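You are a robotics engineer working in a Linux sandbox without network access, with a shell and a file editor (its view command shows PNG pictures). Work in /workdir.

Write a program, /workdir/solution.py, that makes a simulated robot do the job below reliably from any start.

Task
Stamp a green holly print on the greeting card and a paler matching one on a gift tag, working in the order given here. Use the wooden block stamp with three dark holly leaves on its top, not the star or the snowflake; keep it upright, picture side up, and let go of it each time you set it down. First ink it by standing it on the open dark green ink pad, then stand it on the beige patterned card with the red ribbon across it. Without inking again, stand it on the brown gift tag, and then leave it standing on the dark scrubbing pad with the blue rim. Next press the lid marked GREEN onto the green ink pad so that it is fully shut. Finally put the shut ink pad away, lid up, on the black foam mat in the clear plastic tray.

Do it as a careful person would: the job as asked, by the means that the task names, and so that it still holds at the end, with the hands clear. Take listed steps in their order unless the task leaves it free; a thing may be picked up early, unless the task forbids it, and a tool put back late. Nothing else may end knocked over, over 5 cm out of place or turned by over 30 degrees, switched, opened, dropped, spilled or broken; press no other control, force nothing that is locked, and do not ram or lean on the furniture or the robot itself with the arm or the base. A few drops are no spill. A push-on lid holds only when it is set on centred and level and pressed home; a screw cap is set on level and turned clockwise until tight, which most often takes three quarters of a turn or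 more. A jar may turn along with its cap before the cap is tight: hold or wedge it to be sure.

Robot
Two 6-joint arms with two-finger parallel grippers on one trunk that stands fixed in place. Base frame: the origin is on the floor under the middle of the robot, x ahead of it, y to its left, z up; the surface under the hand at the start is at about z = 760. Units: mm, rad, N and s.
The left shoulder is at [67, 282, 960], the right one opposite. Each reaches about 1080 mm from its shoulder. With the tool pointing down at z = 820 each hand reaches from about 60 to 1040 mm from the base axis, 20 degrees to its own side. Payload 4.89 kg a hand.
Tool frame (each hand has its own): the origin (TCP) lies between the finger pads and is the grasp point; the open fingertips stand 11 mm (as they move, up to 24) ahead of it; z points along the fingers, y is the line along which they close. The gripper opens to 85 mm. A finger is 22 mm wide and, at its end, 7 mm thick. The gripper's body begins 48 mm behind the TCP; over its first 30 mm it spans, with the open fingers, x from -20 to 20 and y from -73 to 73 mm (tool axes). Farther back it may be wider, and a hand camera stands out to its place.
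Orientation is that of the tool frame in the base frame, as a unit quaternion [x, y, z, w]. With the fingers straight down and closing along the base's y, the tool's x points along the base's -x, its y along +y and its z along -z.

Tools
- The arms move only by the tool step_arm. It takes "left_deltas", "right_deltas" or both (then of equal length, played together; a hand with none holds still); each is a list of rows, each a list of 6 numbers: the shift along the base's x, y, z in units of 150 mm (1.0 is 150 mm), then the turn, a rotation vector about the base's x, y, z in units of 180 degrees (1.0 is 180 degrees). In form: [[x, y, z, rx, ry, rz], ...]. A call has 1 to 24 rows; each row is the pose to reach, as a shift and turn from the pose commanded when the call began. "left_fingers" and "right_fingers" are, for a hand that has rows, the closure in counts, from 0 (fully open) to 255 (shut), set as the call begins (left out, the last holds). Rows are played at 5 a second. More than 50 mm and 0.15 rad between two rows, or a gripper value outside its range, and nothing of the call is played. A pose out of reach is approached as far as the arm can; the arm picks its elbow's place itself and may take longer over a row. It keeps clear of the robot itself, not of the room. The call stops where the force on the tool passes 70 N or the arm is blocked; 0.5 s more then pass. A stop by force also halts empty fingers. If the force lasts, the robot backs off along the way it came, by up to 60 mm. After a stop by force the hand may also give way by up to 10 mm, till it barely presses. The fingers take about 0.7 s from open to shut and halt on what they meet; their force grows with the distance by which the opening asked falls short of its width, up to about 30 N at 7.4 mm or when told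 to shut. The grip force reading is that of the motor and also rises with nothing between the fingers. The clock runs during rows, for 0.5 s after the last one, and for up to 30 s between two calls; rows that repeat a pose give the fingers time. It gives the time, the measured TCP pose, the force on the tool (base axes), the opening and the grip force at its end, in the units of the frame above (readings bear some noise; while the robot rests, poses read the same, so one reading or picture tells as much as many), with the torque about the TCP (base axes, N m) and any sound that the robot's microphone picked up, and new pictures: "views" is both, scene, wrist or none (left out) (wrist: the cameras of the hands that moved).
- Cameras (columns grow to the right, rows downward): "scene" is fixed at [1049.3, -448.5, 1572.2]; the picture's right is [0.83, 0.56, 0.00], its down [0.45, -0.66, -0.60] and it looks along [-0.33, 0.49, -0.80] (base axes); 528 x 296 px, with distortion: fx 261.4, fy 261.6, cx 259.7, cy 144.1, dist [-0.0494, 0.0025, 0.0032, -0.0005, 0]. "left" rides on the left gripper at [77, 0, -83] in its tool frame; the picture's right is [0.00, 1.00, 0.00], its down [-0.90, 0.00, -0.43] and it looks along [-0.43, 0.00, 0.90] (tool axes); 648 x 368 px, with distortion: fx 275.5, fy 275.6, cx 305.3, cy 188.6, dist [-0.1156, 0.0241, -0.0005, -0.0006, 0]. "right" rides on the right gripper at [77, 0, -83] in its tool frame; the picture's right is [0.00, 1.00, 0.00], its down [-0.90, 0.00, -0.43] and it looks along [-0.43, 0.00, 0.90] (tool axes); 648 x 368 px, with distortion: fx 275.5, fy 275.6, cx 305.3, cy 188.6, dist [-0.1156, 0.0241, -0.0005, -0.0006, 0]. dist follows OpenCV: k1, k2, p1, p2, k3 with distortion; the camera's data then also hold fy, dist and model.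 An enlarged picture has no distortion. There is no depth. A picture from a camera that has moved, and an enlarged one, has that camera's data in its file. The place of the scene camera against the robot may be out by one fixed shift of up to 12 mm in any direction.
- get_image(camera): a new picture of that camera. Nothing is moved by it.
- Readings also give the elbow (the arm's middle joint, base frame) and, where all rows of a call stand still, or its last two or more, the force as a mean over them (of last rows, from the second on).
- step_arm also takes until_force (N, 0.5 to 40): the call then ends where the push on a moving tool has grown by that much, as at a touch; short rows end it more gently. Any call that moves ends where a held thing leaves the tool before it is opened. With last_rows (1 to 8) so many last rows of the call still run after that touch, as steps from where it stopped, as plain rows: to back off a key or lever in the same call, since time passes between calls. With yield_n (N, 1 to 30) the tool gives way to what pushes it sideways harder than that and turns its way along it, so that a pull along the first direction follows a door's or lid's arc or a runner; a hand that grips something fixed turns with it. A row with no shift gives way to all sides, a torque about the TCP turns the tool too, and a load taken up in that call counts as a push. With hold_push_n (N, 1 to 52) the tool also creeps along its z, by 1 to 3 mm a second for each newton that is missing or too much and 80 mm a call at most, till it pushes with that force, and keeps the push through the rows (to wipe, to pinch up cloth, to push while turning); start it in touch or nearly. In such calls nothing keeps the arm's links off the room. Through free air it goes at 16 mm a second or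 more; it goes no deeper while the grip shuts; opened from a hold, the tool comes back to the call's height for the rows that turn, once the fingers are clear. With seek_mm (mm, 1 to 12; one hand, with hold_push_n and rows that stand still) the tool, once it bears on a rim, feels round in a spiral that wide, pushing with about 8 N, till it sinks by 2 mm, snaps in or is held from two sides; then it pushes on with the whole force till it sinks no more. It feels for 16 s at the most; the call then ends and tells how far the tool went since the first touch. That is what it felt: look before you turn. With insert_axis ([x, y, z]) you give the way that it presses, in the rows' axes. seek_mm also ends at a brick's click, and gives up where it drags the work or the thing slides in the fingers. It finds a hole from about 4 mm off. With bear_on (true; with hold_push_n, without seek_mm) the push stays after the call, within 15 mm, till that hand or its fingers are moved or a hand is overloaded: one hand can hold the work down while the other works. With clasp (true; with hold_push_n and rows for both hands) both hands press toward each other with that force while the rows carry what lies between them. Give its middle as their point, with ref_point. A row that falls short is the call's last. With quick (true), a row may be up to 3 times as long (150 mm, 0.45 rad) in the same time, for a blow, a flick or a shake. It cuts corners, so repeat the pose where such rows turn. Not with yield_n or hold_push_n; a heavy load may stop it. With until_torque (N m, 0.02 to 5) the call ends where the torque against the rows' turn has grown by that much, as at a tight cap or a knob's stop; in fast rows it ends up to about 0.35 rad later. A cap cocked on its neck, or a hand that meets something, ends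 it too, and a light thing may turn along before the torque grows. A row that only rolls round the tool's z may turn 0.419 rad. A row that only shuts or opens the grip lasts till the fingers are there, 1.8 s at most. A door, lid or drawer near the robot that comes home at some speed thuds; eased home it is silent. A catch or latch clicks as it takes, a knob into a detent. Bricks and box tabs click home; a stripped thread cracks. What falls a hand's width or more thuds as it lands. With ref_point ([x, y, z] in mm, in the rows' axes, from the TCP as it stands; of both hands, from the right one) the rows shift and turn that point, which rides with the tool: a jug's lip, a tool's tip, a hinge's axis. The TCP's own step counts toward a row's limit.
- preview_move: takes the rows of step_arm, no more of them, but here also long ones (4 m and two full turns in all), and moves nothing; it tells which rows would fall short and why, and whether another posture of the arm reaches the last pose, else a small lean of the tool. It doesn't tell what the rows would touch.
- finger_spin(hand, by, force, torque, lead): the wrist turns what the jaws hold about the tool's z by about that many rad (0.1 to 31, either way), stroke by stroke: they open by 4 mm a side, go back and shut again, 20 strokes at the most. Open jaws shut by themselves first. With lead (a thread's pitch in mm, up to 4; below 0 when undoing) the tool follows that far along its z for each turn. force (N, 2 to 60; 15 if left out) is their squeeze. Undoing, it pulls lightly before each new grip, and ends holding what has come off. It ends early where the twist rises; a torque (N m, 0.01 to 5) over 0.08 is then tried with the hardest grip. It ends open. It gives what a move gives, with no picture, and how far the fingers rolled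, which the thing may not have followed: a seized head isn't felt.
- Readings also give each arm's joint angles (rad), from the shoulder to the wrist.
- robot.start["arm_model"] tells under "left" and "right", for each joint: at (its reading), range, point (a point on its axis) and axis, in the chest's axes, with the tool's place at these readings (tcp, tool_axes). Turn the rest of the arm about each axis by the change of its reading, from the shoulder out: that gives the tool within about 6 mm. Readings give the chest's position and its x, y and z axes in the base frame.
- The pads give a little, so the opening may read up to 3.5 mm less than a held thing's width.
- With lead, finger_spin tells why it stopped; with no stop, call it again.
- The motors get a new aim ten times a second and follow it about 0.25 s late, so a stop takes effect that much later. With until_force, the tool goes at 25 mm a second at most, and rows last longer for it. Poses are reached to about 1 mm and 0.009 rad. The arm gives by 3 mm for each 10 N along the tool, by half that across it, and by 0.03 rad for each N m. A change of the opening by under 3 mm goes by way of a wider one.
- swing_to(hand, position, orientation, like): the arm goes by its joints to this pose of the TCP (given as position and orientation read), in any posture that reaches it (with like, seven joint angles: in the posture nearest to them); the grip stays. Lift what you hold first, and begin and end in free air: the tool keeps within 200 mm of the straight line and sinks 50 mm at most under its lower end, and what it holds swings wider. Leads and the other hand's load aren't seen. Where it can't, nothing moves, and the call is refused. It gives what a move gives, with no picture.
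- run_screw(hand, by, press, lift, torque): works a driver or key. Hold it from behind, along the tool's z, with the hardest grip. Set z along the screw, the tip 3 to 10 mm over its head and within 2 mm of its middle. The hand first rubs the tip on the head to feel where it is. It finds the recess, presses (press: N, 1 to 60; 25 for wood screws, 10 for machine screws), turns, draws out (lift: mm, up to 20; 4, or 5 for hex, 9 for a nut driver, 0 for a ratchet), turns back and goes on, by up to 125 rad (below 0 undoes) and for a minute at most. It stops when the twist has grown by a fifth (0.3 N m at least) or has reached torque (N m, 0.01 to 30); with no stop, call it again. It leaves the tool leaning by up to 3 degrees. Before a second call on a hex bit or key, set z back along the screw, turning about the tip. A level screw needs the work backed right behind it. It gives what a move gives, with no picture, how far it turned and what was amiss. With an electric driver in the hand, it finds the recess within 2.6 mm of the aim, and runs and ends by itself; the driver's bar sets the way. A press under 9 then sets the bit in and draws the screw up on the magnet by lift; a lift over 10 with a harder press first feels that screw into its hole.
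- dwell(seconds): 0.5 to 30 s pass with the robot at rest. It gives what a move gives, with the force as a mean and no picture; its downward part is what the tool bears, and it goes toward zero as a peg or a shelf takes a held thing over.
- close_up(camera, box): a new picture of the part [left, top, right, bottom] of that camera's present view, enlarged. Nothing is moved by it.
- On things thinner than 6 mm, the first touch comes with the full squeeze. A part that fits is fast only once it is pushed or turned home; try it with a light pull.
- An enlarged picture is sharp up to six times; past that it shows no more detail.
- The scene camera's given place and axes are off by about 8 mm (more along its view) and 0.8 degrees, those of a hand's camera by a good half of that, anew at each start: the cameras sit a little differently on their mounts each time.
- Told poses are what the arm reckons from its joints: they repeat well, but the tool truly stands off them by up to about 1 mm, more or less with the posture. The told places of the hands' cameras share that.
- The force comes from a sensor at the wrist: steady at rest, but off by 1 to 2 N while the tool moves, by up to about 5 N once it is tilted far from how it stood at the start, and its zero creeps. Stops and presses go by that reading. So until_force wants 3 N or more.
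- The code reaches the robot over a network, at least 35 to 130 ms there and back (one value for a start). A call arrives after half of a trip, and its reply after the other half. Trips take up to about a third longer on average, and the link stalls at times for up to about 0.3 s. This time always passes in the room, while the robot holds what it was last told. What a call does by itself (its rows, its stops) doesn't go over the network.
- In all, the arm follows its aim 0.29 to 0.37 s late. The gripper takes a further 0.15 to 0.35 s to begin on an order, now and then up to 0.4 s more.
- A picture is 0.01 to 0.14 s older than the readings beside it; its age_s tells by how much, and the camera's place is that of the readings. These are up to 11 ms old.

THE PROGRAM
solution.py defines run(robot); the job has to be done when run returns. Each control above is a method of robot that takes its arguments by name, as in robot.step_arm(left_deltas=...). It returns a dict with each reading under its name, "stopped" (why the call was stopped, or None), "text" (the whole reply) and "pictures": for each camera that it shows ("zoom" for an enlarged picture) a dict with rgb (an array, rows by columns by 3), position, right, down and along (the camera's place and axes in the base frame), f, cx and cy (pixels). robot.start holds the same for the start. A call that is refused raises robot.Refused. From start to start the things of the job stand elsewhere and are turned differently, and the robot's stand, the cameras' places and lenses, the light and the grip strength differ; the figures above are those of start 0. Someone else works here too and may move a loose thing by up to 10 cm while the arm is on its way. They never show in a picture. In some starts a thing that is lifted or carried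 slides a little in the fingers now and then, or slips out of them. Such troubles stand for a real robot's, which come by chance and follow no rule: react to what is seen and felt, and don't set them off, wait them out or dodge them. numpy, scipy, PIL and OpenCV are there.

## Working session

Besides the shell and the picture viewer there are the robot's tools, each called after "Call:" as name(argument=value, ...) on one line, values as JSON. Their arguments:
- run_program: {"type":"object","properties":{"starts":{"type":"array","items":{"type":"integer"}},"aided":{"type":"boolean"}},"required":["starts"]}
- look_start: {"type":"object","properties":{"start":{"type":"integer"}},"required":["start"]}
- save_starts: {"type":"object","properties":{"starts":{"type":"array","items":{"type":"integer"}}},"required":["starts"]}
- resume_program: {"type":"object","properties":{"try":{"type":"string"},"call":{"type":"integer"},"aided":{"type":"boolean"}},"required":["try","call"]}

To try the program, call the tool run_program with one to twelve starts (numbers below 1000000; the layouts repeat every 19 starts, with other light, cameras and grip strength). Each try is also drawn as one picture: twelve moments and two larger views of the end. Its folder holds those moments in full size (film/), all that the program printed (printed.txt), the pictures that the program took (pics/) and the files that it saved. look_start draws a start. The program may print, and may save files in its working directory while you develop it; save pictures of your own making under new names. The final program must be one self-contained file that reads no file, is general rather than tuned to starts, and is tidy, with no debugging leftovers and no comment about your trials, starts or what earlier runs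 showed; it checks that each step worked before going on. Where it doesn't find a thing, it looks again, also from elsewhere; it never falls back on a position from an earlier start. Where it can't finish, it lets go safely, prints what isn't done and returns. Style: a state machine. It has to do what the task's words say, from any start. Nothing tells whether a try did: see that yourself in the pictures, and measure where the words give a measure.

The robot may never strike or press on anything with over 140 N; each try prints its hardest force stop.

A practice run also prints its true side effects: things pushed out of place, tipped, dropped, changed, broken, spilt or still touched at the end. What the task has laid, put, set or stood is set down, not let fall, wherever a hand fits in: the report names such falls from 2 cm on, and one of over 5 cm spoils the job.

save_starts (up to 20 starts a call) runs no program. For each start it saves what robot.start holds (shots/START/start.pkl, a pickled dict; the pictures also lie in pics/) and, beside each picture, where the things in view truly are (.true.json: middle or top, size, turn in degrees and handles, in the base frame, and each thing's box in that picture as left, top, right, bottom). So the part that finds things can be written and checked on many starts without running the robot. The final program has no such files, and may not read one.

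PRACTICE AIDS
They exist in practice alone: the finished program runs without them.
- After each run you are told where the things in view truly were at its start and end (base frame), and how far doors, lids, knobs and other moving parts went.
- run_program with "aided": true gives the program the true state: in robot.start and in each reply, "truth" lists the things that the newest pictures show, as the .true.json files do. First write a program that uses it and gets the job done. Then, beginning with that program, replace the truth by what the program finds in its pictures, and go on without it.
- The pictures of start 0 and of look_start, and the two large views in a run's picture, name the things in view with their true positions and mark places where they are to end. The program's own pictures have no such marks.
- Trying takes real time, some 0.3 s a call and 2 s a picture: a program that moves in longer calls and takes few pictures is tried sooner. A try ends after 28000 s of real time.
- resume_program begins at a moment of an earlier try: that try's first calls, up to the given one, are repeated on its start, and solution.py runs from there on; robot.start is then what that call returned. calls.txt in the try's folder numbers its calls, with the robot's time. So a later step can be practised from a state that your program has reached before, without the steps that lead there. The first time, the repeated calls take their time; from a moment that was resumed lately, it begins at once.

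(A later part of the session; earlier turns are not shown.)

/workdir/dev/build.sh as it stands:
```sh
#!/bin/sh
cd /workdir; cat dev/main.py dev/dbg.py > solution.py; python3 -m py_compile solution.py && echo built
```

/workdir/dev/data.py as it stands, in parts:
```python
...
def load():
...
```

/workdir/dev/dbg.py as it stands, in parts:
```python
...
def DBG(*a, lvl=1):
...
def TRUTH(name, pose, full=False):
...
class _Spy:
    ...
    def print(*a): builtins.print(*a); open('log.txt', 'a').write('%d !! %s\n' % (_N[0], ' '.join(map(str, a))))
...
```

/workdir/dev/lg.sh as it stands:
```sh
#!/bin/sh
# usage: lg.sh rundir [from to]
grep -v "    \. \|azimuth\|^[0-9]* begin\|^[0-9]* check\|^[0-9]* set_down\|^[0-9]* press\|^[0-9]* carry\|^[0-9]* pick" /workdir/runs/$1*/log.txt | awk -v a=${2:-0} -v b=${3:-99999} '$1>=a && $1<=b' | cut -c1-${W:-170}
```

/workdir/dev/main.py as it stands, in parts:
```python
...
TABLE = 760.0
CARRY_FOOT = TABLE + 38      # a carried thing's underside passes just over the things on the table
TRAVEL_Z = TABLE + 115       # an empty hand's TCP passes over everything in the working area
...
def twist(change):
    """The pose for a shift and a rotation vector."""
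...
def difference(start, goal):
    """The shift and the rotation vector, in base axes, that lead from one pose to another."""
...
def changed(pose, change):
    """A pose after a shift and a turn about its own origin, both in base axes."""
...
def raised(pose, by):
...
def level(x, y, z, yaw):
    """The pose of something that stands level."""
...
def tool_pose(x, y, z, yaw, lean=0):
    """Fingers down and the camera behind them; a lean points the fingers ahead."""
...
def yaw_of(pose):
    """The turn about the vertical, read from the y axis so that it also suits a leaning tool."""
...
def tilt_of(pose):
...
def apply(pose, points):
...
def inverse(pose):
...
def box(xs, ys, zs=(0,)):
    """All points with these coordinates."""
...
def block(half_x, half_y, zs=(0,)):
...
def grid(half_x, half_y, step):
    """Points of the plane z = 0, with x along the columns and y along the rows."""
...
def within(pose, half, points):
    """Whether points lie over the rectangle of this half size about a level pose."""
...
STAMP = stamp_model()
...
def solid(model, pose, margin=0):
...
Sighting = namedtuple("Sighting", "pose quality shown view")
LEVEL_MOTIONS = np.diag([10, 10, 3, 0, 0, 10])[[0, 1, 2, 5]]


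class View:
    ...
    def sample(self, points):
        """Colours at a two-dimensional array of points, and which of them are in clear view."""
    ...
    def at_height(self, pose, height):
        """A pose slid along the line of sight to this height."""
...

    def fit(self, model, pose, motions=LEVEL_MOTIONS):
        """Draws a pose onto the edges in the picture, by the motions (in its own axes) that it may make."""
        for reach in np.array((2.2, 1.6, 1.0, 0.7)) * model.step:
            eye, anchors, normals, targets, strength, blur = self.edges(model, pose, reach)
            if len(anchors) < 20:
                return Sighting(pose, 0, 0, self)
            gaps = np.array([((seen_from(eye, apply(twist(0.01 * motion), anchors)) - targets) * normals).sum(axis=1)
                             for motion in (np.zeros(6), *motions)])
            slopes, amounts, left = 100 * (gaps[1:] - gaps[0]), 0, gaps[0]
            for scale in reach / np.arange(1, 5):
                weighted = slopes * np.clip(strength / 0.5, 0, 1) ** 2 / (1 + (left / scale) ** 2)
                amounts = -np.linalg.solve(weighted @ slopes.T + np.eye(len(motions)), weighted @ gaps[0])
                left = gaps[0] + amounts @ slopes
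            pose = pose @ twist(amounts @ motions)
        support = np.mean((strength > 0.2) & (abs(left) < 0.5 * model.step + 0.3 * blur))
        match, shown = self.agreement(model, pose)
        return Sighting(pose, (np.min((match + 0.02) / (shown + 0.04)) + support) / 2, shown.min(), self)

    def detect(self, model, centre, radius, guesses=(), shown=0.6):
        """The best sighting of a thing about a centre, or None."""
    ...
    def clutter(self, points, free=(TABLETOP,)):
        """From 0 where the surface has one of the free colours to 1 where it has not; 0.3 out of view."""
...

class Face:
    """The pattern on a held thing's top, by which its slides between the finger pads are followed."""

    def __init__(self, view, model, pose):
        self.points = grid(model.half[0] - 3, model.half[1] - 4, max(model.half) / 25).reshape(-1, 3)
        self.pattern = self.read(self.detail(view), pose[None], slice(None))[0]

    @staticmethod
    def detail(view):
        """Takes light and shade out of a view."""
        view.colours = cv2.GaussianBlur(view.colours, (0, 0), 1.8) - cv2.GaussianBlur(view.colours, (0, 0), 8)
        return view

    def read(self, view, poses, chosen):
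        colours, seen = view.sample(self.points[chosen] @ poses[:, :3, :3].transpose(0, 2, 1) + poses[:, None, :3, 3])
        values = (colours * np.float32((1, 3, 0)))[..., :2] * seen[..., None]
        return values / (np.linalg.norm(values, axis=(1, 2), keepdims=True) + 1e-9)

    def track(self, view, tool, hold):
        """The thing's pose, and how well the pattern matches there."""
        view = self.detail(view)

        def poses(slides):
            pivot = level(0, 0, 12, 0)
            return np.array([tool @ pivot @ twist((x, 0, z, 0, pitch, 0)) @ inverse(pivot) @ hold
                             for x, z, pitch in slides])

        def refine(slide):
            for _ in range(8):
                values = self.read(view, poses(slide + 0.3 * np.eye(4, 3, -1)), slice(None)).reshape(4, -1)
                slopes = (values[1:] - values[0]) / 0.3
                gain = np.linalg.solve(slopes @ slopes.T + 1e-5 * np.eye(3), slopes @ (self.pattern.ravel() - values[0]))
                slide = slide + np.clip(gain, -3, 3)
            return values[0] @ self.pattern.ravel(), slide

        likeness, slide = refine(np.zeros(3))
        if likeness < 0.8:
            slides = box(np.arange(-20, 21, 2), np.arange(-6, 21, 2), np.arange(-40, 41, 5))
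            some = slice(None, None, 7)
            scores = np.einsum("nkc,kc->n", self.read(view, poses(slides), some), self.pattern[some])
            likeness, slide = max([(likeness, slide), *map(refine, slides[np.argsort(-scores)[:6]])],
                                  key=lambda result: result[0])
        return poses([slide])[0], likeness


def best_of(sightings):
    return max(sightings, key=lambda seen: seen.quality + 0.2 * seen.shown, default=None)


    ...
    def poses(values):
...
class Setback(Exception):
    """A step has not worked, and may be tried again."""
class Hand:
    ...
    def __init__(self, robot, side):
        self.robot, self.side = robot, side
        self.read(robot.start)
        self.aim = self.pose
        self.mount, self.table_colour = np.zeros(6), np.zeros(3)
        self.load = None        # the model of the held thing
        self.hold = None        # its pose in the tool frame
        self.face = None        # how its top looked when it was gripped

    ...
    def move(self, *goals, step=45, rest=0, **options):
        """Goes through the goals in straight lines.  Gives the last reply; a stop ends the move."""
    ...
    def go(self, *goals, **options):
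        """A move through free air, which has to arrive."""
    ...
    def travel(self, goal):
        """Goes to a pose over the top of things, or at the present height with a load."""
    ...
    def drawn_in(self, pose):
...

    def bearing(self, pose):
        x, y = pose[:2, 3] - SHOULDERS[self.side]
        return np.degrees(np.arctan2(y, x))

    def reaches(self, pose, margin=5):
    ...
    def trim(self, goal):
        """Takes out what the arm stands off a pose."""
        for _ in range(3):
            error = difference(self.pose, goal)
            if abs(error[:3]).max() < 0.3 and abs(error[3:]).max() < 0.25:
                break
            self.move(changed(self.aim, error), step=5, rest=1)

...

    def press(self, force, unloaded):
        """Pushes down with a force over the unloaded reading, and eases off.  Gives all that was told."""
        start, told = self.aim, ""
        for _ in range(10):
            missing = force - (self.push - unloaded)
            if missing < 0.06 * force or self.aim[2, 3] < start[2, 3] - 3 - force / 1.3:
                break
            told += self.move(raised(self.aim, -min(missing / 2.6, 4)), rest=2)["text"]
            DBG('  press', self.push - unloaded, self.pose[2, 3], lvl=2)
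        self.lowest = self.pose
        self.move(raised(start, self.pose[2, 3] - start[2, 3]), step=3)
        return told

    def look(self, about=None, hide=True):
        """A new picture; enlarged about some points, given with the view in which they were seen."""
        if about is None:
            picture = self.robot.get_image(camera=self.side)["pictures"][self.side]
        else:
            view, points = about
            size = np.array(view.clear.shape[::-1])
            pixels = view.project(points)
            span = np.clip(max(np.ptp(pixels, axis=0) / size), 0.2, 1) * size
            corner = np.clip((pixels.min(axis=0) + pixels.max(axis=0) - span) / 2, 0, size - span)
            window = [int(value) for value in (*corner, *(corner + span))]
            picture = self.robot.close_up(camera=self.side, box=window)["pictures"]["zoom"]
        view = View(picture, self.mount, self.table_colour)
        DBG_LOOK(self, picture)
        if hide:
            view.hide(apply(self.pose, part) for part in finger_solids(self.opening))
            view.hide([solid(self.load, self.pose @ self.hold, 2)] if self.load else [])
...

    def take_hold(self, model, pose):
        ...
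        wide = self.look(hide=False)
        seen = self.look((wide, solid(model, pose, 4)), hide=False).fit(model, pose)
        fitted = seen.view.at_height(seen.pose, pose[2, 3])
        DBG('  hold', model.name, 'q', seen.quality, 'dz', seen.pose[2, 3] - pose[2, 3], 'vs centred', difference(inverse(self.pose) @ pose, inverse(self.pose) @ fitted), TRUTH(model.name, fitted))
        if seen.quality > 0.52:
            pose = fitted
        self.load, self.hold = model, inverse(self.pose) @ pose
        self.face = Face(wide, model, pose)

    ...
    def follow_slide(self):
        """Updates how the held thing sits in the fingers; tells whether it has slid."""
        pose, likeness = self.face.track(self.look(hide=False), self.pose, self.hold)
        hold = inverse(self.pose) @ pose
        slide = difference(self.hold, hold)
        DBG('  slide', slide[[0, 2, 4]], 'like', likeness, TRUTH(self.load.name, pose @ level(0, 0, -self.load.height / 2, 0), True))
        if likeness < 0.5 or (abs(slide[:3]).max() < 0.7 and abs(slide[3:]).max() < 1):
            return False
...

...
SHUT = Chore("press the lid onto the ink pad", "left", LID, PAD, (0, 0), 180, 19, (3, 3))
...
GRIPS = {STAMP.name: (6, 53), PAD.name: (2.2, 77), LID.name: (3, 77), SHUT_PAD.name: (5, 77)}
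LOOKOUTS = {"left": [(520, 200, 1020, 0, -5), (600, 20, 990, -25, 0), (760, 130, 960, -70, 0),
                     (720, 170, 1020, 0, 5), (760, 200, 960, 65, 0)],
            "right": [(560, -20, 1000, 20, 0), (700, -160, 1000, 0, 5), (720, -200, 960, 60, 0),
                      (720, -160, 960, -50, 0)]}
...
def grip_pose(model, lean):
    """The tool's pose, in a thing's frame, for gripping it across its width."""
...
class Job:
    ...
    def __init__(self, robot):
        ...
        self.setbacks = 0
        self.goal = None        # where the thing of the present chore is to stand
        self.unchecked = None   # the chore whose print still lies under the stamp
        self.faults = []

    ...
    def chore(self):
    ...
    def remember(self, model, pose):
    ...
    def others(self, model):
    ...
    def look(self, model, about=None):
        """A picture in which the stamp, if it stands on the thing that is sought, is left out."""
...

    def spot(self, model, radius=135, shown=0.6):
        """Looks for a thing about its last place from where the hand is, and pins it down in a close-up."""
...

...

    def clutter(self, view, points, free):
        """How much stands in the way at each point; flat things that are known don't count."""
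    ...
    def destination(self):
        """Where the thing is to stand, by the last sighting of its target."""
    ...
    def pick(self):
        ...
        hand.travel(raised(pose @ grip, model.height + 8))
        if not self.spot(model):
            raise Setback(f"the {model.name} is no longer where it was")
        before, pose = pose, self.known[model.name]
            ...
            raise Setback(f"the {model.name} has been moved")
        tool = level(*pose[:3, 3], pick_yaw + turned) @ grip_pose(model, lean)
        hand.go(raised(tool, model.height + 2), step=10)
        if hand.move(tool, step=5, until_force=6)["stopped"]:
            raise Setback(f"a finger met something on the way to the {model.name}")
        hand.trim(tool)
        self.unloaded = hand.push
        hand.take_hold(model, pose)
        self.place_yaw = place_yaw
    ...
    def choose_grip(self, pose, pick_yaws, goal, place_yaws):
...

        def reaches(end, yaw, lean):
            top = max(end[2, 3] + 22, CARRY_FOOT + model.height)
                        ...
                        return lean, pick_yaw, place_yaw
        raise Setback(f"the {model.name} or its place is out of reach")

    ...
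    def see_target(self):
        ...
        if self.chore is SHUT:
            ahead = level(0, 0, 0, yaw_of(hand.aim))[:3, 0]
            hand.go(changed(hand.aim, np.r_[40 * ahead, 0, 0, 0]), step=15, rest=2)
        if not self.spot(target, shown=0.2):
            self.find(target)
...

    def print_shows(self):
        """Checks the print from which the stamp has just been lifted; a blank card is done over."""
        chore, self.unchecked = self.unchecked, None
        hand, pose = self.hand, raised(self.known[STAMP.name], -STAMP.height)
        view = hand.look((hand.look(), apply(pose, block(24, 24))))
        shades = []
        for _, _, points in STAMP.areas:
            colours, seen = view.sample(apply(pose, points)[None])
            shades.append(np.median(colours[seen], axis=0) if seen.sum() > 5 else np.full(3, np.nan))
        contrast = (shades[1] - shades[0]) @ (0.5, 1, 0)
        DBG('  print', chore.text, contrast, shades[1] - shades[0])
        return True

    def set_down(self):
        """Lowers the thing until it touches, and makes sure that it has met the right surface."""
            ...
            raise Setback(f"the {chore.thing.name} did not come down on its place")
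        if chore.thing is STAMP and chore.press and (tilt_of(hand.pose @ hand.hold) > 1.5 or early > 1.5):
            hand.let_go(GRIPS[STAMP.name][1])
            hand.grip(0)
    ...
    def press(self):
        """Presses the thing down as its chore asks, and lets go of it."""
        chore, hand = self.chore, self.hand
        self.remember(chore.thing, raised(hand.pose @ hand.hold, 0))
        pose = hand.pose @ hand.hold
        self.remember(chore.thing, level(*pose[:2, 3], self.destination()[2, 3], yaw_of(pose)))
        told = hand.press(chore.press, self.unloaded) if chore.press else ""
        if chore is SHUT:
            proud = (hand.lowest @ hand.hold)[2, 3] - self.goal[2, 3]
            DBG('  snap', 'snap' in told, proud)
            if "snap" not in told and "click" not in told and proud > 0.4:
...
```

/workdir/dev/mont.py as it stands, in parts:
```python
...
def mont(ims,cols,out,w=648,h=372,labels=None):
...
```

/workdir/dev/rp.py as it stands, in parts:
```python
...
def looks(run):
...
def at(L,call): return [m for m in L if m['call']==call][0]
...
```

```bash
cd /workdir; python3 - <<'E'
s=open('dev/main.py').read()
def rep(a,b,n=1):
    global s
    assert s.count(a)>=1,a
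    s=s.replace(a,b)
def cut(a,b,new):
    global s
    i=s.index(a); j=s.index(b,i); s=s[:i]+new+s[j:]

rep('''LEVEL_MOTIONS = np.diag([10, 10, 3, 0, 0, 10])[[0, 1, 2, 5]]
''','''ANY_HEIGHT = np.diag([10, 10, 3, 0, 0, 10])[[0, 1, 2, 5]]
SAME_HEIGHT = ANY_HEIGHT[[0, 1, 3]]
''')
rep("motions=LEVEL_MOTIONS","motions=ANY_HEIGHT")
rep('''        support = np.mean((strength > 0.2) & (abs(left) < 0.5 * model.step + 0.3 * blur))
''','''        on_edge = (strength > 0.2) & (abs(left) < 0.5 * model.step + 0.3 * blur)
        support = np.min(on_edge @ normals ** 2 / ((normals ** 2).sum(axis=0) + 1))
''')
cut("class Face:","def best_of(",'''class Face:
    """The pattern on a held thing's top, by which its slides between the finger pads are followed."""

    def __init__(self, view, model, tool, hold):
        self.points = grid(model.half[0] - 4, model.half[1] - 4, max(model.half) / 32).reshape(-1, 3)
        self.tool = inverse(view.told) @ tool
        self.pattern = self.read(self.detail(view), (tool @ hold)[None])[0]

    @staticmethod
    def detail(view):
        """Takes light and shade out of a view."""
        view.colours = cv2.GaussianBlur(view.colours, (0, 0), 1) - cv2.GaussianBlur(view.colours, (0, 0), 3)
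        return view

    def read(self, view, poses, chosen=slice(None)):
        colours, seen = view.sample(self.points[chosen] @ poses[:, :3, :3].transpose(0, 2, 1) + poses[:, None, :3, 3])
        values = colours[..., :2] * (1, 2) * seen[..., None]
        return values / (np.linalg.norm(values, axis=(1, 2), keepdims=True) + 1e-9)

    def track(self, view, hold):
        """How the thing now sits in the tool frame, and how well the pattern matches there."""
        view, tool, pivot = self.detail(view), view.told @ self.tool, level(0, 0, 12, 0)

        def holds(slides):
            return np.array([pivot @ twist((x, 0, z, 0, pitch, 0)) @ inverse(pivot) @ hold for x, z, pitch in slides])

        def refine(slide):
            for _ in range(10):
                values = self.read(view, tool @ holds(slide + 0.2 * np.eye(4, 3, -1))).reshape(4, -1)
                slopes, left = (values[1:] - values[0]) / 0.2, self.pattern.ravel() - values[0]
                slide = slide + np.clip(np.linalg.solve(slopes @ slopes.T + 1e-5 * np.eye(3), slopes @ left), -3, 3)
            return values[0] @ self.pattern.ravel(), slide

        likeness, slide = refine(np.zeros(3))
        if likeness < 0.75:
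            slides = box(np.arange(-20, 21, 1.5), np.arange(-6, 21, 2), np.arange(-40, 41, 4))
            some = np.argsort(-np.linalg.norm(self.pattern, axis=1))[:600:3]
            scores = np.einsum("nkc,kc->n", self.read(view, tool @ holds(slides), some), self.pattern[some])
            likeness, slide = max([(likeness, slide), *map(refine, slides[np.argsort(-scores)[:6]])],
                                  key=lambda result: result[0])
        return holds([slide])[0], likeness


''')
rep("self.face = Face(wide, model, pose)","self.face = Face(wide, model, self.pose, self.hold)")
rep('''        pose, likeness = self.face.track(self.look(hide=False), self.pose, self.hold)
        hold = inverse(self.pose) @ pose
''','''        hold, likeness = self.face.track(self.look(hide=False), self.hold)
''')
rep("TRUTH(self.load.name, pose @ level","TRUTH(self.load.name, self.pose @ hold @ level")
rep("(abs(slide[:3]).max() < 0.7 and abs(slide[3:]).max() < 1)","abs(slide).max() < 1")
rep('''        seen = self.look((wide, solid(model, pose, 4)), hide=False).fit(model, pose)
        fitted = seen.view.at_height(seen.pose, pose[2, 3])
        DBG('  hold', model.name, 'q', seen.quality, 'dz', seen.pose[2, 3] - pose[2, 3], 'vs centred', difference(inverse(self.pose) @ pose, inverse(self.pose) @ fitted), TRUTH(model.name, fitted))
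        if seen.quality > 0.52:
            pose = fitted
        self.load, self.hold = model, inverse(self.pose) @ pose
''','''        seen = self.look((wide, solid(model, pose, 4)), hide=False).fit(model, pose, SAME_HEIGHT)
        DBG('  hold', model.name, 'q', seen.quality, 'vs centred', difference(inverse(self.pose) @ pose, inverse(self.pose) @ seen.pose)[[0, 1, 5]], TRUTH(model.name, seen.pose))
        self.load, self.hold = model, inverse(self.pose) @ (seen.pose if seen.quality > 0.55 else pose)
''')
rep('''            if abs(error[:3]).max() < 0.3 and abs(error[3:]).max() < 0.25:''','''            if abs(error).max() < 0.4:''')
cut('''    def press(self, force, unloaded):''','''    def look(self, about''','''    def press(self, force):
        """Pushes down with a force and eases off.  Gives all that was told, and the lowest pose."""
        start, told = self.aim, ""
        for _ in range(10):
            missing = force - (self.push - self.idle_push)
            if missing < 0.06 * force or self.aim[2, 3] < start[2, 3] - 3 - force / 1.3:
                break
            told += self.move(raised(self.aim, -min(missing / 2.4, 4)), rest=2)["text"]
            DBG('  press', self.push - self.idle_push, self.pose[2, 3], lvl=2)
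        lowest = self.pose
        self.move(raised(start, self.pose[2, 3] - start[2, 3]), step=3)
        return told, lowest

''')
rep('''        self.load = None        # the model of the held thing
''','''        self.idle_push = 0      # the upward force that reads while nothing is touched
        self.load = None        # the model of the held thing
''')
rep("self.unloaded = hand.push","hand.idle_push = hand.push")
rep('''        self.goal = None        # where the thing of the present chore is to stand
''','''        self.place = None       # the piece of table chosen for a chore without a target
        self.place_yaw = 0      # the turn of the hand that is planned for setting down
        self.goal = None        # where the thing of the present chore is to stand
''')

cut("    def spot(self, model, radius=135","    def clutter(self, view, points, free):",'''    def still_there(self, model):
        """Tells whether a thing stands about where it was, even if it is partly hidden, and pins it down."""
        last = self.known[model.name]
        wide = self.look(model)
        close = self.look(model, (wide, solid(model, last, 12)))
        seen = best_of(close.fit(model, guess, SAME_HEIGHT) for guess in (last, wide.fit(model, last, SAME_HEIGHT).pose))
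        DBG('  still', model.name, difference(last, seen.pose)[[0, 1, 5]], 'q', seen.quality, 'shown', seen.shown, TRUTH(model.name, seen.pose))
        if seen.quality < 0.45 or abs(difference(last, seen.pose)).max() > 7:
            return False
        self.remember(model, seen.pose)
        return True

    def spot(self, model, everywhere=False):
        """Looks for a thing from where the hand is, and pins it down in a close-up.  Gives the view."""
        wide = self.look(model)
        if everywhere:
            seen = wide.detect(model, np.r_[self.hand.pose[:2, 3], TABLE + model.height], 340)
        else:
            seen = wide.detect(model, self.known[model.name][:3, 3], 135, [self.known[model.name]])
        if seen is not None:
            close = self.look(model, (wide, solid(model, seen.pose, 12)))
            seen = close.detect(model, seen.pose[:3, 3], 5, [seen.pose], shown=0.5)
        if seen is None:
            DBG('  not seen', model.name)
            return None
        pose = close.at_height(seen.pose, self.support(model, seen.pose) + model.height)
        DBG('  spot', model.name, pose[:3, 3], yaw_of(pose), 'q', seen.quality, 'shown', seen.shown, 'dz', seen.pose[2, 3] - pose[2, 3], TRUTH(model.name, pose))
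        self.remember(model, pose)
        return wide

    def support(self, model, pose):
        """The height of what a thing that is seen at this pose stands on."""
        if model.name not in GRIPS:
            return TABLE
        foot = pose[2, 3] - model.height
        tops = [other[2, 3] for kind, other in self.others(model) if within(other, kind.half, pose[:3, 3])]
        return next((top for top in [*sorted(tops, reverse=True), TABLE] if abs(top - foot) < 6), max(foot, TABLE))

    def overlook(self, pose, height, turn=0, aside=0):
        """Puts the camera where it has a good view of a place; a held thing stays upright."""
        hand = self.hand
        lean = tilt_of(hand.aim) if hand.load else 0
        view = tool_pose(*pose[:2, 3], height, hand.bearing(pose) + turn, lean) @ level(-15, aside, 0, 0)
        hand.travel(hand.drawn_in(view))

    def find(self, model):
        """Finds a thing: over its last place, then from either side, then from all over the table."""
        if model.name in self.known:
            for height, aside in ((TRAVEL_Z + 10, 0), (TRAVEL_Z + 80, 150), (TRAVEL_Z + 80, -150)):
                self.overlook(self.known[model.name], height, aside=aside)
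                if view := self.spot(model):
                    return self.confirm(model, view) if aside else view
        for x, y, z, yaw, lean in LOOKOUTS[self.hand.side]:
            self.hand.travel(tool_pose(x, y, z, yaw, tilt_of(self.hand.aim) if self.hand.load else lean))
            if view := self.spot(model, everywhere=True):
                return self.confirm(model, view)
        raise Setback(f"the {model.name} is not to be seen")

    def confirm(self, model, view):
        self.overlook(self.known[model.name], TRAVEL_Z + 10)
        return self.spot(model) or view

''')
cut('''        if not self.spot(model):
            raise Setback(f"the {model.name} is no longer''','''        tool = level(*pose[:3, 3], pick_yaw + turned)''','''        if not self.still_there(model):
            raise Setback(f"the {model.name} is no longer where it was")
        turned = yaw_of(self.known[model.name]) - yaw_of(pose)
        pose = self.known[model.name]
''')
rep('''        hand.trim(tool)
        hand.idle_push = hand.push
        hand.take_hold''','''        hand.idle_push = hand.push
        hand.take_hold''')
rep('''        if hand.move(tool, step=5, until_force=6)["stopped"]:''','''        if hand.move(tool, step=5, until_force=6, rest=1)["stopped"]:''')
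cut('''        def reaches(end, yaw, lean):''','''        raise Setback(f"the {model.name} or its place''','''        def reaches(end, yaw, lean, margin):
            top = max(end[2, 3] + 22, CARRY_FOOT + model.height)
            return self.hand.reaches(level(*end[:2, 3], top, yaw) @ grip_pose(model, lean), margin)

        leans = range(0, 37 if model is STAMP else 25, 6)
        for margin, pick_yaw, place_yaw, lean in itertools.product((12, 2), pick_yaws, place_yaws, leans):
            if reaches(goal, place_yaw, lean, margin) and reaches(pose, pick_yaw, lean, margin):
                return lean, pick_yaw, place_yaw
''')
rep('''        if not self.spot(target, shown=0.2):''','''        if not self.still_there(target):''')
cut("    def print_shows(self):","    def set_down(self):",'''    def print_shows(self):
        """Checks the print from which the stamp has just been lifted; a blank card is done over."""
        chore, self.unchecked = self.unchecked, None
        hand, pose = self.hand, raised(self.known[STAMP.name], -STAMP.height)
        hand.move(hand.ahead(max(25 - 1.2 * tilt_of(hand.aim), 0)), step=15, rest=2)
        view = hand.look((hand.look(), apply(pose, block(24, 24))))
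        shades = []
        for _, _, points in STAMP.areas:
            colours, seen = view.sample(apply(pose, points)[None])
            shades.append(np.median(colours[seen], axis=0) if seen.sum() > 5 else np.full(3, np.nan))
        DBG('  print', chore.text, 100 * (shades[0] - shades[1]))
        return True

''')
rep('''            ahead = level(0, 0, 0, yaw_of(hand.aim))[:3, 0]
            hand.go(changed(hand.aim, np.r_[40 * ahead, 0, 0, 0]), step=15, rest=2)
''','''            hand.go(hand.ahead(40), step=15, rest=2)
''')
rep('''    def bearing(self, pose):''','''    def ahead(self, by):
        """The aim shifted level, away from the camera."""
        return level(*by * level(0, 0, 0, yaw_of(self.aim))[:3, 0], 0) @ self.aim

    def bearing(self, pose):''')
rep('''        if chore.thing is STAMP and chore.press and (tilt_of(hand.pose @ hand.hold) > 1.5 or early > 1.5):
''','''        if chore.thing is STAMP and chore.press:
''')
rep('''        hand.trim(tool)
''','''        if chore is SHUT:
            hand.trim(tool)
''')
cut('''        self.remember(chore.thing, raised(hand.pose @ hand.hold, 0))''','''            DBG('  snap',''','''        pose = hand.pose @ hand.hold
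        self.remember(chore.thing, level(*pose[:2, 3], self.destination()[2, 3], yaw_of(pose)))
        told, lowest = hand.press(chore.press) if chore.press else ("", hand.pose)
        if chore is SHUT:
            proud = (lowest @ hand.hold)[2, 3] - self.goal[2, 3]
''')
rep('''        if not self.spot(model):
            self.find(model)''','''        if not self.still_there(model):
            self.find(model)''')
open('dev/main.py','w').write(s)
E
dev/build.sh
```

```text
built
```

Call:
run_program(starts=[2,5,19], aided=true)

```text
start 2: the program ran to its end; ended at 515 s after 467 calls; force stops 0; side effects: none; picture: runs/015_start2/film.png
truly, at the start (base frame, mm): holly stamp middle [742.0, 306.0, 772.0], turned 120.0 degrees; green ink pad middle [897.0, 201.0, 768.0], turned 89.0 degrees; acetate card front middle [845.0, -32.0, 761.0], turned -137.0 degrees; kraft gift tag middle [516.0, 201.0, 760.0], turned -82.0 degrees; stamp scrubbing pad middle [594.0, 92.0, 767.0], turned 8.0 degrees; black foam stamping mat middle [805.0, -235.0, 770.0], turned -103.0 degrees; felt ink blender middle [532.0, 400.0, 793.0], turned -90.0 degrees; snowflake stamp middle [400.0, 400.0, 772.0], turned -90.0 degrees; star stamp middle [400.0, 300.0, 772.0], turned -90.0 degrees; eraser middle [530.0, 490.0, 766.0], turned -70.0 degrees; cream gift tag middle [535.0, -90.0, 760.0], turned 7.0 degrees; stamping platform lid middle [680.0, 440.0, 780.0], turned to -0.2 degrees (shut 0.0, open 115.0); greeting cling stamp middle [675.0, 440.0, 775.0], turned -90.0 degrees; pearl sticker sheet middle [699.0, -108.0, 760.0], turned -100.0 degrees; square stamp block middle [640.0, 215.0, 766.0], turned -99.0 degrees; stamping platform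 middle [680.0, 440.0, 772.0], turned -90.0 degrees
truly, at the end (base frame, mm): holly stamp middle [593.0, 91.0, 787.0], turned -173.0 degrees; green ink pad middle [805.0, -234.0, 784.0], turned -13.0 degrees; acetate card front middle [845.0, -31.0, 761.0], turned -137.0 degrees; kraft gift tag middle [517.0, 201.0, 760.0], turned -82.0 degrees; stamp scrubbing pad middle [594.0, 92.0, 767.0], turned 8.0 degrees; black foam stamping mat middle [805.0, -235.0, 770.0], turned -103.0 degrees; green ink pad lid middle [805.0, -234.0, 789.0], turned 167.0 degrees; pearl sticker sheet middle [700.0, -108.0, 760.0], turned -100.0 degrees; silver gem sticker middle [692.0, -67.0, 761.0], turned 10.0 degrees; silver gem sticker middle [705.0, -63.0, 761.0], turned -90.0 degrees; silver gem sticker middle [688.0, -54.0, 761.0], turned 30.0 degrees; silver gem sticker middle [698.0, -49.0, 761.0], turned -50.0 degrees; clear plastic tray middle [820.0, -238.0, 775.0], turned -104.0 degrees; silver gem sticker middle [684.0, -40.0, 761.0], turned 50.0 degrees; gold border sticker middle [703.0, -34.0, 761.0], turned -72.0 degrees; gem sticker sheet middle [685.0, -38.0, 760.0], turned -72.0 degrees
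truly, parts that move: stamping platform lid turns from 0 (shut) to 115 (open) degrees: -0.2 at the start, -0.2 to -0.2 on the way, -0.2 at the end; stamp cleaner pump slides from 0 (shut) to 6 (open) mm: -0 at the start, -0 to -0 on the way, -0 at the end; heat tool switch slides from 0 (shut) to 8 (open) mm: 0 at the start, 0 to 0 on the way, 0 at the end; seal press lever turns from 24 (shut) to 0 (open) degrees: 24 at the start, 24 to 24 on the way, 24 at the end; tag punch lever turns from 24 (shut) to 0 (open) degrees: 24 at the start, 24 to 24 on the way, 24 at the end
Setback: the green lid did not come down on its place
Setback: the shut ink pad is not to be seen
Setback: the foam mat is not to be seen
Setback: the foam mat is not to be seen
Setback: the foam mat is not to be seen
Setback: the foam mat is not to be seen
Setback: the foam mat is not to be seen
Not done: put the ink pad on the foam mat

start 5: the program ran to its end; ended at 354 s after 366 calls; force stops 0; side effects: none; picture: runs/015_start5/film.png
truly, at the start (base frame, mm): holly stamp middle [641.0, 241.0, 772.0], turned 107.0 degrees; green ink pad middle [916.0, 194.0, 768.0], turned -53.0 degrees; acetate card front middle [895.0, -82.0, 761.0], turned -137.0 degrees; kraft gift tag middle [573.0, 147.0, 760.0], turned 19.0 degrees; stamp scrubbing pad middle [569.0, -11.0, 767.0], turned -74.0 degrees; black foam stamping mat middle [855.0, -285.0, 770.0], turned -103.0 degrees; stamping platform lid middle [730.0, 390.0, 780.0], turned to -0.2 degrees (shut 0.0, open 115.0); greeting cling stamp middle [725.0, 390.0, 775.0], turned -90.0 degrees; stamping platform middle [730.0, 390.0, 772.0], turned -90.0 degrees; felt ink blender middle [582.0, 350.0, 793.0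], turned -90.0 degrees; square stamp block middle [690.0, 165.0, 766.0], turned -99.0 degrees; embossing machine crank middle [775.0, 556.0, 906.0], turned to 0.0 degrees (shut 0.0, open 360.0); green ink pad lid middle [800.0, 160.0, 766.0], turned -90.0 degrees; scalloped stamp block middle [430.0, -150.0, 772.0], turned -90.0 degrees; eraser middle [580.0, 440.0, 766.0], turned -70.0 degrees; cream gift tag middle [585.0, -140.0, 760.0], turned 7.0 degrees
truly, at the end (base frame, mm): holly stamp middle [569.0, -10.0, 787.0], turned 105.0 degrees; green ink pad middle [475.0, 120.0, 768.0], turned -35.0 degrees; acetate card front middle [894.0, -82.0, 761.0], turned -137.0 degrees; kraft gift tag middle [573.0, 147.0, 760.0], turned 19.0 degrees; stamp scrubbing pad middle [569.0, -11.0, 767.0], turned -74.0 degrees; black foam stamping mat middle [855.0, -285.0, 770.0], turned -103.0 degrees; green ink pad lid middle [729.0, 166.0, 773.0], turned -76.0 degrees; square stamp block middle [690.0, 165.0, 766.0], turned -99.0 degrees; stamping platform lid middle [730.0, 390.0, 780.0], turned to -0.2 degrees (shut 0.0, open 115.0); greeting cling stamp middle [725.0, 390.0, 775.0], turned -90.0 degrees; felt ink blender middle [582.0, 350.0, 793.0], turned -90.0 degrees; stamping platform middle [730.0, 390.0, 772.0], turned -90.0 degrees; white card blank middle [603.0, -385.0, 760.0], turned 1.0 degrees; gold border sticker middle [753.0, -84.0, 761.0], turned -72.0 degrees; gem sticker sheet middle [735.0, -88.0, 760.0], turned -72.0 degrees; gold ink pad lid middle [960.0, 315.0, 773.0], turned -93.0 degrees
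truly, parts that move: stamping platform lid turns from 0 (shut) to 115 (open) degrees: -0.2 at the start, -0.2 to -0.2 on the way, -0.2 at the end; embossing machine crank turns from 0 (shut) to 360 (open) degrees: 0 at the start, 0 to 0 on the way, 0 at the end; stamp cleaner pump slides from 0 (shut) to 6 (open) mm: -0 at the start, -0 to -0 on the way, -0 at the end
Setback: the green lid slipped out of the fingers
Setback: the green lid is no longer where it was
Setback: the green lid is no longer where it was
Setback: the green lid is no longer where it was
Setback: the green lid is no longer where it was
Setback: the green lid is no longer where it was
Not done: press the lid onto the ink pad
Not done: put the ink pad on the foam mat

start 19: the program ran to its end; ended at 327 s after 391 calls; force stops 0; side effects: none; picture: runs/015_start19/film.png
truly, at the start (base frame, mm): holly stamp middle [638.0, 332.0, 772.0], turned -83.0 degrees; green ink pad middle [955.0, 214.0, 768.0], turned -90.0 degrees; acetate card front middle [945.0, -32.0, 761.0], turned -137.0 degrees; kraft gift tag middle [755.0, 89.0, 760.0], turned -88.0 degrees; stamp scrubbing pad middle [651.0, 35.0, 767.0], turned 100.0 degrees; black foam stamping mat middle [905.0, -235.0, 770.0], turned -103.0 degrees; felt ink blender middle [632.0, 400.0, 793.0], turned -90.0 degrees; scalloped stamp block middle [480.0, -100.0, 772.0], turned -90.0 degrees; square stamp block middle [740.0, 215.0, 766.0], turned -99.0 degrees; star stamp middle [500.0, 300.0, 772.0], turned -90.0 degrees; cream gift tag middle [635.0, -90.0, 760.0], turned 7.0 degrees; snowflake stamp middle [500.0, 400.0, 772.0], turned -90.0 degrees; stamping platform lid middle [780.0, 440.0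, 780.0], turned to -0.2 degrees (shut 0.0, open 115.0); greeting cling stamp middle [775.0, 440.0, 775.0], turned -90.0 degrees; eraser middle [630.0, 490.0, 766.0], turned -70.0 degrees; stamping platform middle [780.0, 440.0, 772.0], turned -90.0 degrees
truly, at the end (base frame, mm): holly stamp middle [650.0, 35.0, 787.0], turned -81.0 degrees; green ink pad middle [955.0, 214.0, 768.0], turned -89.0 degrees; acetate card front middle [945.0, -31.0, 761.0], turned -137.0 degrees; kraft gift tag middle [756.0, 89.0, 760.0], turned -86.0 degrees; stamp scrubbing pad middle [651.0, 35.0, 767.0], turned 100.0 degrees; black foam stamping mat middle [905.0, -235.0, 770.0], turned -103.0 degrees; green ink pad lid middle [850.0, 210.0, 766.0], turned -90.0 degrees; gold ink pad lid middle [1010.0, 365.0, 773.0], turned -93.0 degrees; gold ink pad middle [1010.0, 365.0, 768.0], turned -93.0 degrees; square stamp block middle [740.0, 215.0, 766.0], turned -99.0 degrees; scrap card sheet middle [946.0, 4.0, 760.0], turned -92.0 degrees; white foam tape roll middle [450.0, -500.0, 766.0], turned -90.0 degrees; stamping platform lid middle [780.0, 440.0, 780.0], turned to -0.2 degrees (shut 0.0, open 115.0); greeting cling stamp middle [775.0, 440.0, 775.0], turned -90.0 degrees; stamping platform middle [780.0, 440.0, 772.0], turned -90.0 degrees; red ink pad lid middle [1015.0, 470.0, 773.0], turned -88.0 degrees
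truly, parts that move: stamping platform lid turns from 0 (shut) to 115 (open) degrees: -0.2 at the start, -0.2 to -0.2 on the way, -0.2 at the end; heat tool switch slides from 0 (shut) to 8 (open) mm: 0 at the start, 0 to 0 on the way, 0 at the end; stamp cleaner pump slides from 0 (shut) to 6 (open) mm: -0 at the start, -0 to -0 on the way, -0 at the end
Setback: the holly stamp is no longer where it was
Setback: the ink pad is no longer where it was
Setback: the ink pad is no longer where it was
Setback: the ink pad is no longer where it was
Setback: the ink pad is no longer where it was
Setback: the ink pad is no longer where it was
Setback: the ink pad is no longer where it was
Not done: bring the ink pad within reach of both hands
Not done: press the lid onto the ink pad
Not done: put the ink pad on the foam mat
```

```bash
cd /workdir; F='print\|!!\|touch\|snap\|not seen\|lean'; echo S2; dev/lg.sh 015_start2 | grep "$F" | cut -c1-110 | head -24;  dev/lg.sh 015_start2 262 312 | cut -c1-130; echo S5; dev/lg.sh 015_start5 | grep "$F"| cut -c1-110 | head -14; echo S19; dev/lg.sh 015_start19 | grep "$F\|still"| cut -c1-120 | head -32
```

```text
S2
35 ink the stamp lean 0 yaws -59.48 -13.50
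56   touch True early -0.10 tilt 0.18 dip 0.00
78 stamp the card lean 0 yaws -13.55 -28.72
104   touch True early 0.10 tilt 0.16 dip 0.00
125 stamp the gift tag lean 0 yaws -29.55 -82.35
139   print stamp the card [40.3 5.09 6.60]
149   touch True early 0.20 tilt 0.09 dip 0.00
170 stand the stamp on the scrubbing pad lean 0 yaws -82.82 7.70
184   print stamp the gift tag [-1.45 0.14 0.39]
194   touch True early -0.10 tilt 0.09 dip 0.00
211 bring the ink pad within reach of both hands lean 0 yaws -91.30 -38.60
231   touch True early 0.10 tilt 0.05 dip 0.00
268   touch True early 3.50 tilt 0.14 dip 0.00
268 !! Setback: the green lid did not come down on its place
281   touch True early 1.20 tilt 0.14 dip 0.00
285   snap True -0.10
323 put the ink pad on the foam mat lean 0 yaws 141.25 -13.24
345   touch True early -0.70 tilt 0.11 dip 0.00
352   not seen shut ink pad
355   not seen shut ink pad
358   not seen shut ink pad
360   not seen shut ink pad
362   not seen shut ink pad
364   not seen shut ink pad
263   still ink pad [-0.19 0.23 0.03] q 0.89 shown 0.45 err [-0.82 0.18] 0.4
267   slide [-0.01 0.01 -0.02] like 0.98 err [0.44 -0.82 -0.01] tilt 0.1 true 0
268   touch True early 3.50 tilt 0.14 dip 0.00
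268 !! Setback: the green lid did not come down on its place
268 recover press the lid onto the ink pad
270   slide [-0.01 0.01 -0.01] like 0.98 err [0.01 -0.51 -0.01] tilt 0.2 true 0
273   slide [-0.01 0.02 -0.01] like 0.98 err [0.14 -0.62 -0.02] tilt 0.1 true 0
276   still ink pad [-0.99 1.10 0.02] q 0.89 shown 0.45 err [-0.81 0.28] 0.4
280   slide [-0.00 0.01 -0.02] like 0.98 err [0.53 -0.71 -0.21] tilt 0.1 true 0
281   touch True early 1.20 tilt 0.14 dip 0.00
282   press 10.08 788.00
283   press 15.28 787.00
284   press 20.81 787.00
285   snap True -0.10
289   still shut ink pad [-0.53 0.10 0.02] q 0.47 shown 1.00 err [0.01 -0.52] 0.3
291 survey put the ink pad on the foam mat
312 mount [5.99 -0.68 5.58 0.55 -0.35 0.07] [('shut ', 4, 0.82, 'err [0.28 -0.48] 0.2'), ('card', 3, 0.89, 'err [0.70 0.01] 0.2'),
S5
35 ink the stamp lean 0 yaws -72.51 -13.66
56   touch True early 0.10 tilt 0.13 dip 0.00
85 stamp the card lean 12 yaws -13.75 -29.93
106   touch True early -0.00 tilt 0.26 dip 0.00
136 stamp the gift tag lean 12 yaws -30.11 -71.71
151   print stamp the card [43.9 4.29 6.16]
161   touch True early -0.10 tilt 0.21 dip 0.00
182 stand the stamp on the scrubbing pad lean 0 yaws -72.53 -73.98
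196   print stamp the gift tag [-0.07 0.25 0.28]
206   touch True early 0.10 tilt 0.12 dip 0.00
223 bring the ink pad within reach of both hands lean 0 yaws -53.29 -34.53
243   touch True early -0.10 tilt 0.08 dip 0.00
271 !! Setback: the green lid slipped out of the fingers
290 !! Setback: the green lid is no longer where it was
S19
38 ink the stamp lean 6 yaws -83.08 -11.81
42   still holly stamp [1.64 -4.40 3.05] q -0.24 shown 1.00 err [-23.3 64.8] 10.0
42 !! Setback: the holly stamp is no longer where it was
59 ink the stamp lean 6 yaws 0.28 -11.82
64   still holly stamp [0.17 0.42 0.37] q 0.74 shown 1.00 err [0.75 0.48] 0.6
76   still ink pad [0.10 0.32 -0.10] q 0.83 shown 0.39 err [0.10 0.44] 0.4
81   touch True early -0.00 tilt 0.06 dip 0.00
92   still holly stamp [-0.73 -0.43 0.23] q 0.81 shown 1.00 err [0.99 1.10] 0.4
114 stamp the card lean 18 yaws -12.07 -25.76
118   still holly stamp [0.03 0.05 0.55] q 0.73 shown 1.00 err [0.79 0.97] 0.5
130   still card [0.00 0.08 -0.05] q 0.82 shown 0.26 err [0.01 1.13] 0.1
135   touch True early -0.10 tilt 0.27 dip 0.00
145   still holly stamp [-0.48 0.60 -1.14] q 0.79 shown 1.00 err [0.58 0.93] 1.1
167 stamp the gift tag lean 18 yaws -27.84 2.60
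172   still holly stamp [0.34 0.08 0.96] q 0.79 shown 1.00 err [0.58 1.21] 1.1
182   print stamp the card [45.6 5.04 6.92]
187   still gift tag [-0.27 -0.01 -0.03] q 0.90 shown 0.58 err [-0.04 0.42] 0.6
192   touch True early 0.20 tilt 0.14 dip 0.00
202   still holly stamp [-0.89 -0.52 -0.85] q 0.75 shown 1.00 err [-0.18 1.39] 0.7
214 stand the stamp on the scrubbing pad lean 0 yaws 1.62 10.28
218   still holly stamp [-0.03 0.22 0.22] q 0.48 shown 1.00 err [0.05 1.13] 0.8
228   print stamp the gift tag [2.71 0.59 0.14]
233   still scrubbing pad [0.12 -0.04 0.18] q 0.81 shown 0.47 err [-0.09 0.58] 0.5
238   touch True early 0.20 tilt 0.02 dip 0.00
242   still holly stamp [-0.51 -0.24 -0.30] q 0.49 shown 1.00 err [0.48 0.49] 0.9
259 bring the ink pad within reach of both hands lean 6 yaws -89.28 -22.04
263   still ink pad [0.38 0.16 0.04] q 0.42 shown 1.00 err [0.20 0.78] -0.2
263 !! Setback: the ink pad is no longer where it was
283 bring the ink pad within reach of both hands lean 6 yaws -89.29 -22.04
287   still ink pad [0.42 0.25 0.01] q 0.43 shown 1.00 err [0.25 0.94] -0.3
287 !! Setback: the ink pad is no longer where it was
307 bring the ink pad within reach of both hands lean 6 yaws -89.23 -22.04
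```

```bash
cd /workdir; python3 - <<'E'
import sys; sys.path.insert(0,'/workdir/dev')
from rp import *
fs=[]
for r,cs in (('015_start2',(139,184)),('015_start5',(151,196)),('015_start19',(182,228))):
    L=looks(r); fs+=[at(L,c)['file'] for c in cs]
os.system('python3 dev/mont.py view/a.png 2 '+' '.join(fs))
E
grep "  press" runs/015_start2/log.txt | head -16 | tr '\n' ';'
```

```text
59   press 6.67 803.50;60   press 10.44 803.50;107   press 6.94 789.60;108   press 8.86 789.60;152   press 10.65 789.00;153   press 13.67 789.00;282   press 10.08 788.00;283   press 15.28 787.00;284   press 20.81 787.00;
```

View /workdir/view/a.png

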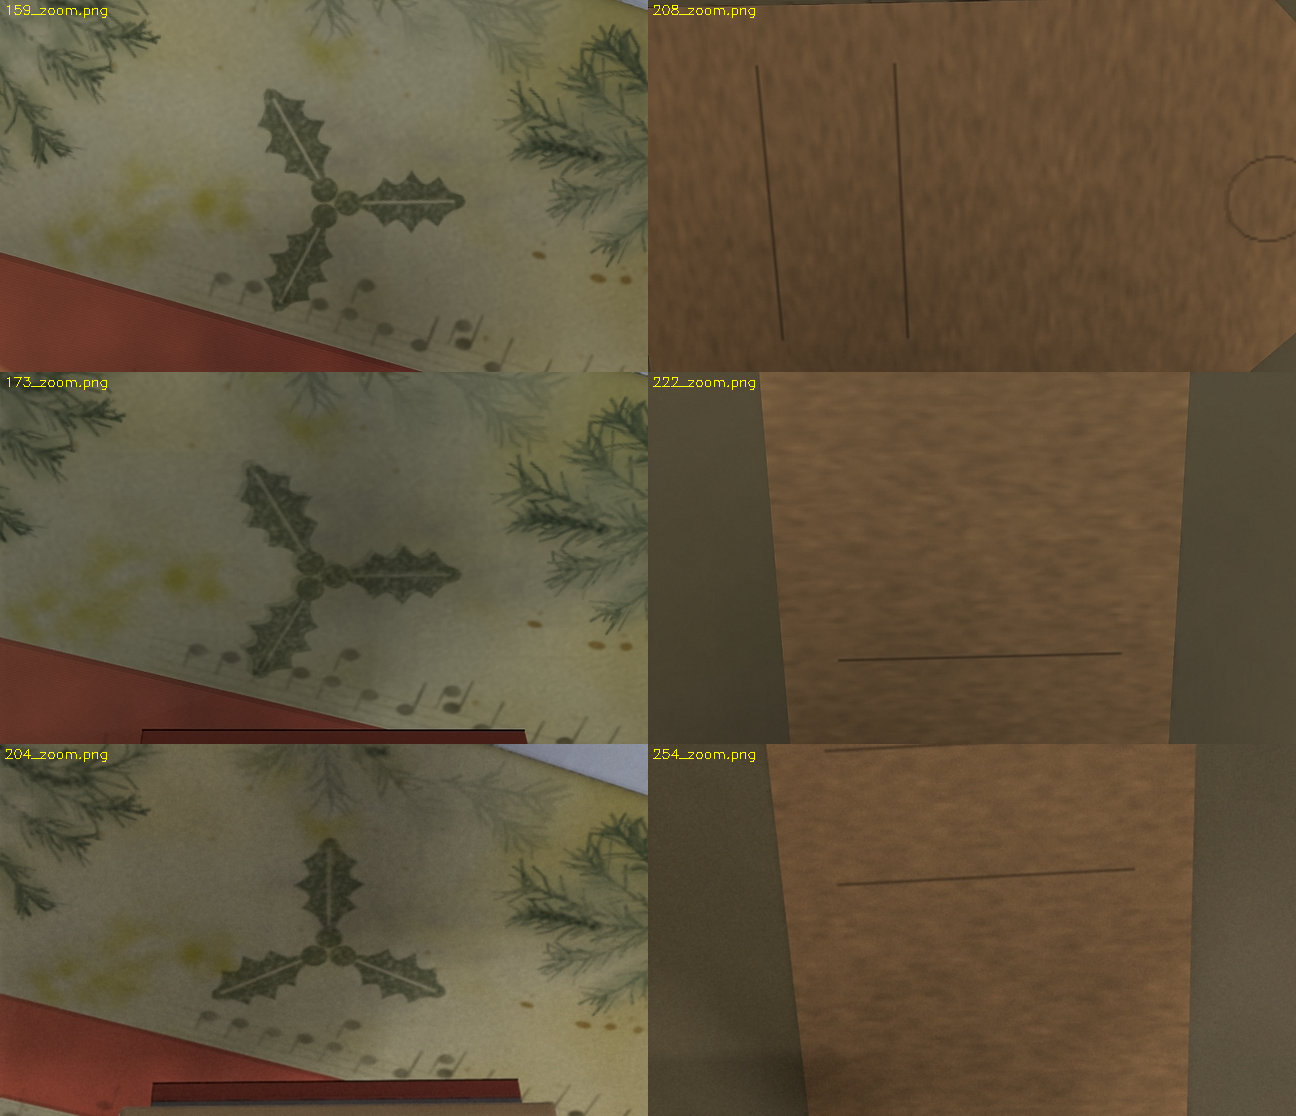

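```bash
cd /workdir; python3 - <<'E'
import sys; sys.path.insert(0,'/workdir/dev')
from rp import *
L=looks('015_start2'); t=L[-1]['truth']
for k in t:
    if 'scrap' in k or 'acetate' in k or 'kraft' in k or 'green ink' in k or 'blank' in k: print(t[k])
E
sed -n '56,66p;104,112p;128,156p' runs/015_start2/calls.txt | awk '{printf "%s:%s ", $1,$2}'; ls runs
```

```text
{'name': 'green ink pad', 'centre': [805.0, -234.0, 784.0], 'size': [96.0, 68.0, 16.0], 'yaw': -13.0, 'tilt': 0, 'foot_top_z': [776.0, 791.0]}
{'name': 'acetate card front', 'centre': [845.0, -31.0, 761.0], 'size': [118.0, 122.0, 1.0], 'yaw': -137.0, 'tilt': 0, 'foot_top_z': [760.0, 761.0]}
{'name': 'kraft gift tag', 'centre': [517.0, 201.0, 760.0], 'size': [50.0, 90.0, 0.0], 'yaw': -82.0, 'tilt': 0, 'foot_top_z': [760.0, 760.0]}
{'name': 'white card blank', 'centre': [553.0, -335.0, 760.0], 'size': [105.0, 140.0, 0.0], 'yaw': 1.0, 'tilt': 0, 'foot_top_z': [760.0, 760.0]}
{'name': 'green ink pad lid', 'centre': [805.0, -234.0, 789.0], 'size': [96.0, 68.0, 12.0], 'yaw': 167.0, 'tilt': 0, 'foot_top_z': [783.0, 795.0]}
{'name': 'scrap card sheet', 'centre': [846.0, 4.0, 760.0], 'size': [279.0, 216.0, 0.0], 'yaw': -92.0, 'tilt': 0, 'foot_top_z': [760.0, 760.0]}
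56:70.0 57:71.3 58:73.3 59:74.6 60:75.9 61:77.0 62:78.3 63:80.0 64:80.1 65:80.1 66:81.5 104:111.5 105:113.0 106:115.0 107:116.3 108:117.6 109:118.7 110:120.0 111:121.8 112:121.8 128:134.5 129:134.6 130:135.5 131:137.7 132:139.8 133:139.9 134:139.9 135:141.9 136:141.9 137:143.4 138:143.5 139:143.6 140:143.6 141:148.9 142:149.0 143:149.0 144:149.1 145:149.2 146:150.1 147:152.4 148:152.4 149:154.0 150:155.3 151:157.5 152:158.8 153:160.1 154:161.2 155:162.5 156:164.2 002_start0
003_start0
004_start6
005_start6
006_start6
007_start0
008_start0
008_start17
008_start6
009_start0
009_start1
009_start2
009_start3
009_start4
009_start5
009_start6
009_start7
010_start19
010_start5
011_start20
011_start21
011_start22
011_start23
011_start25
011_start26
011_start27
011_start28
011_start29
011_start30
011_start31
011_start32
012_start2
013_start2
014_start2
015_start19
015_start2
015_start5
```

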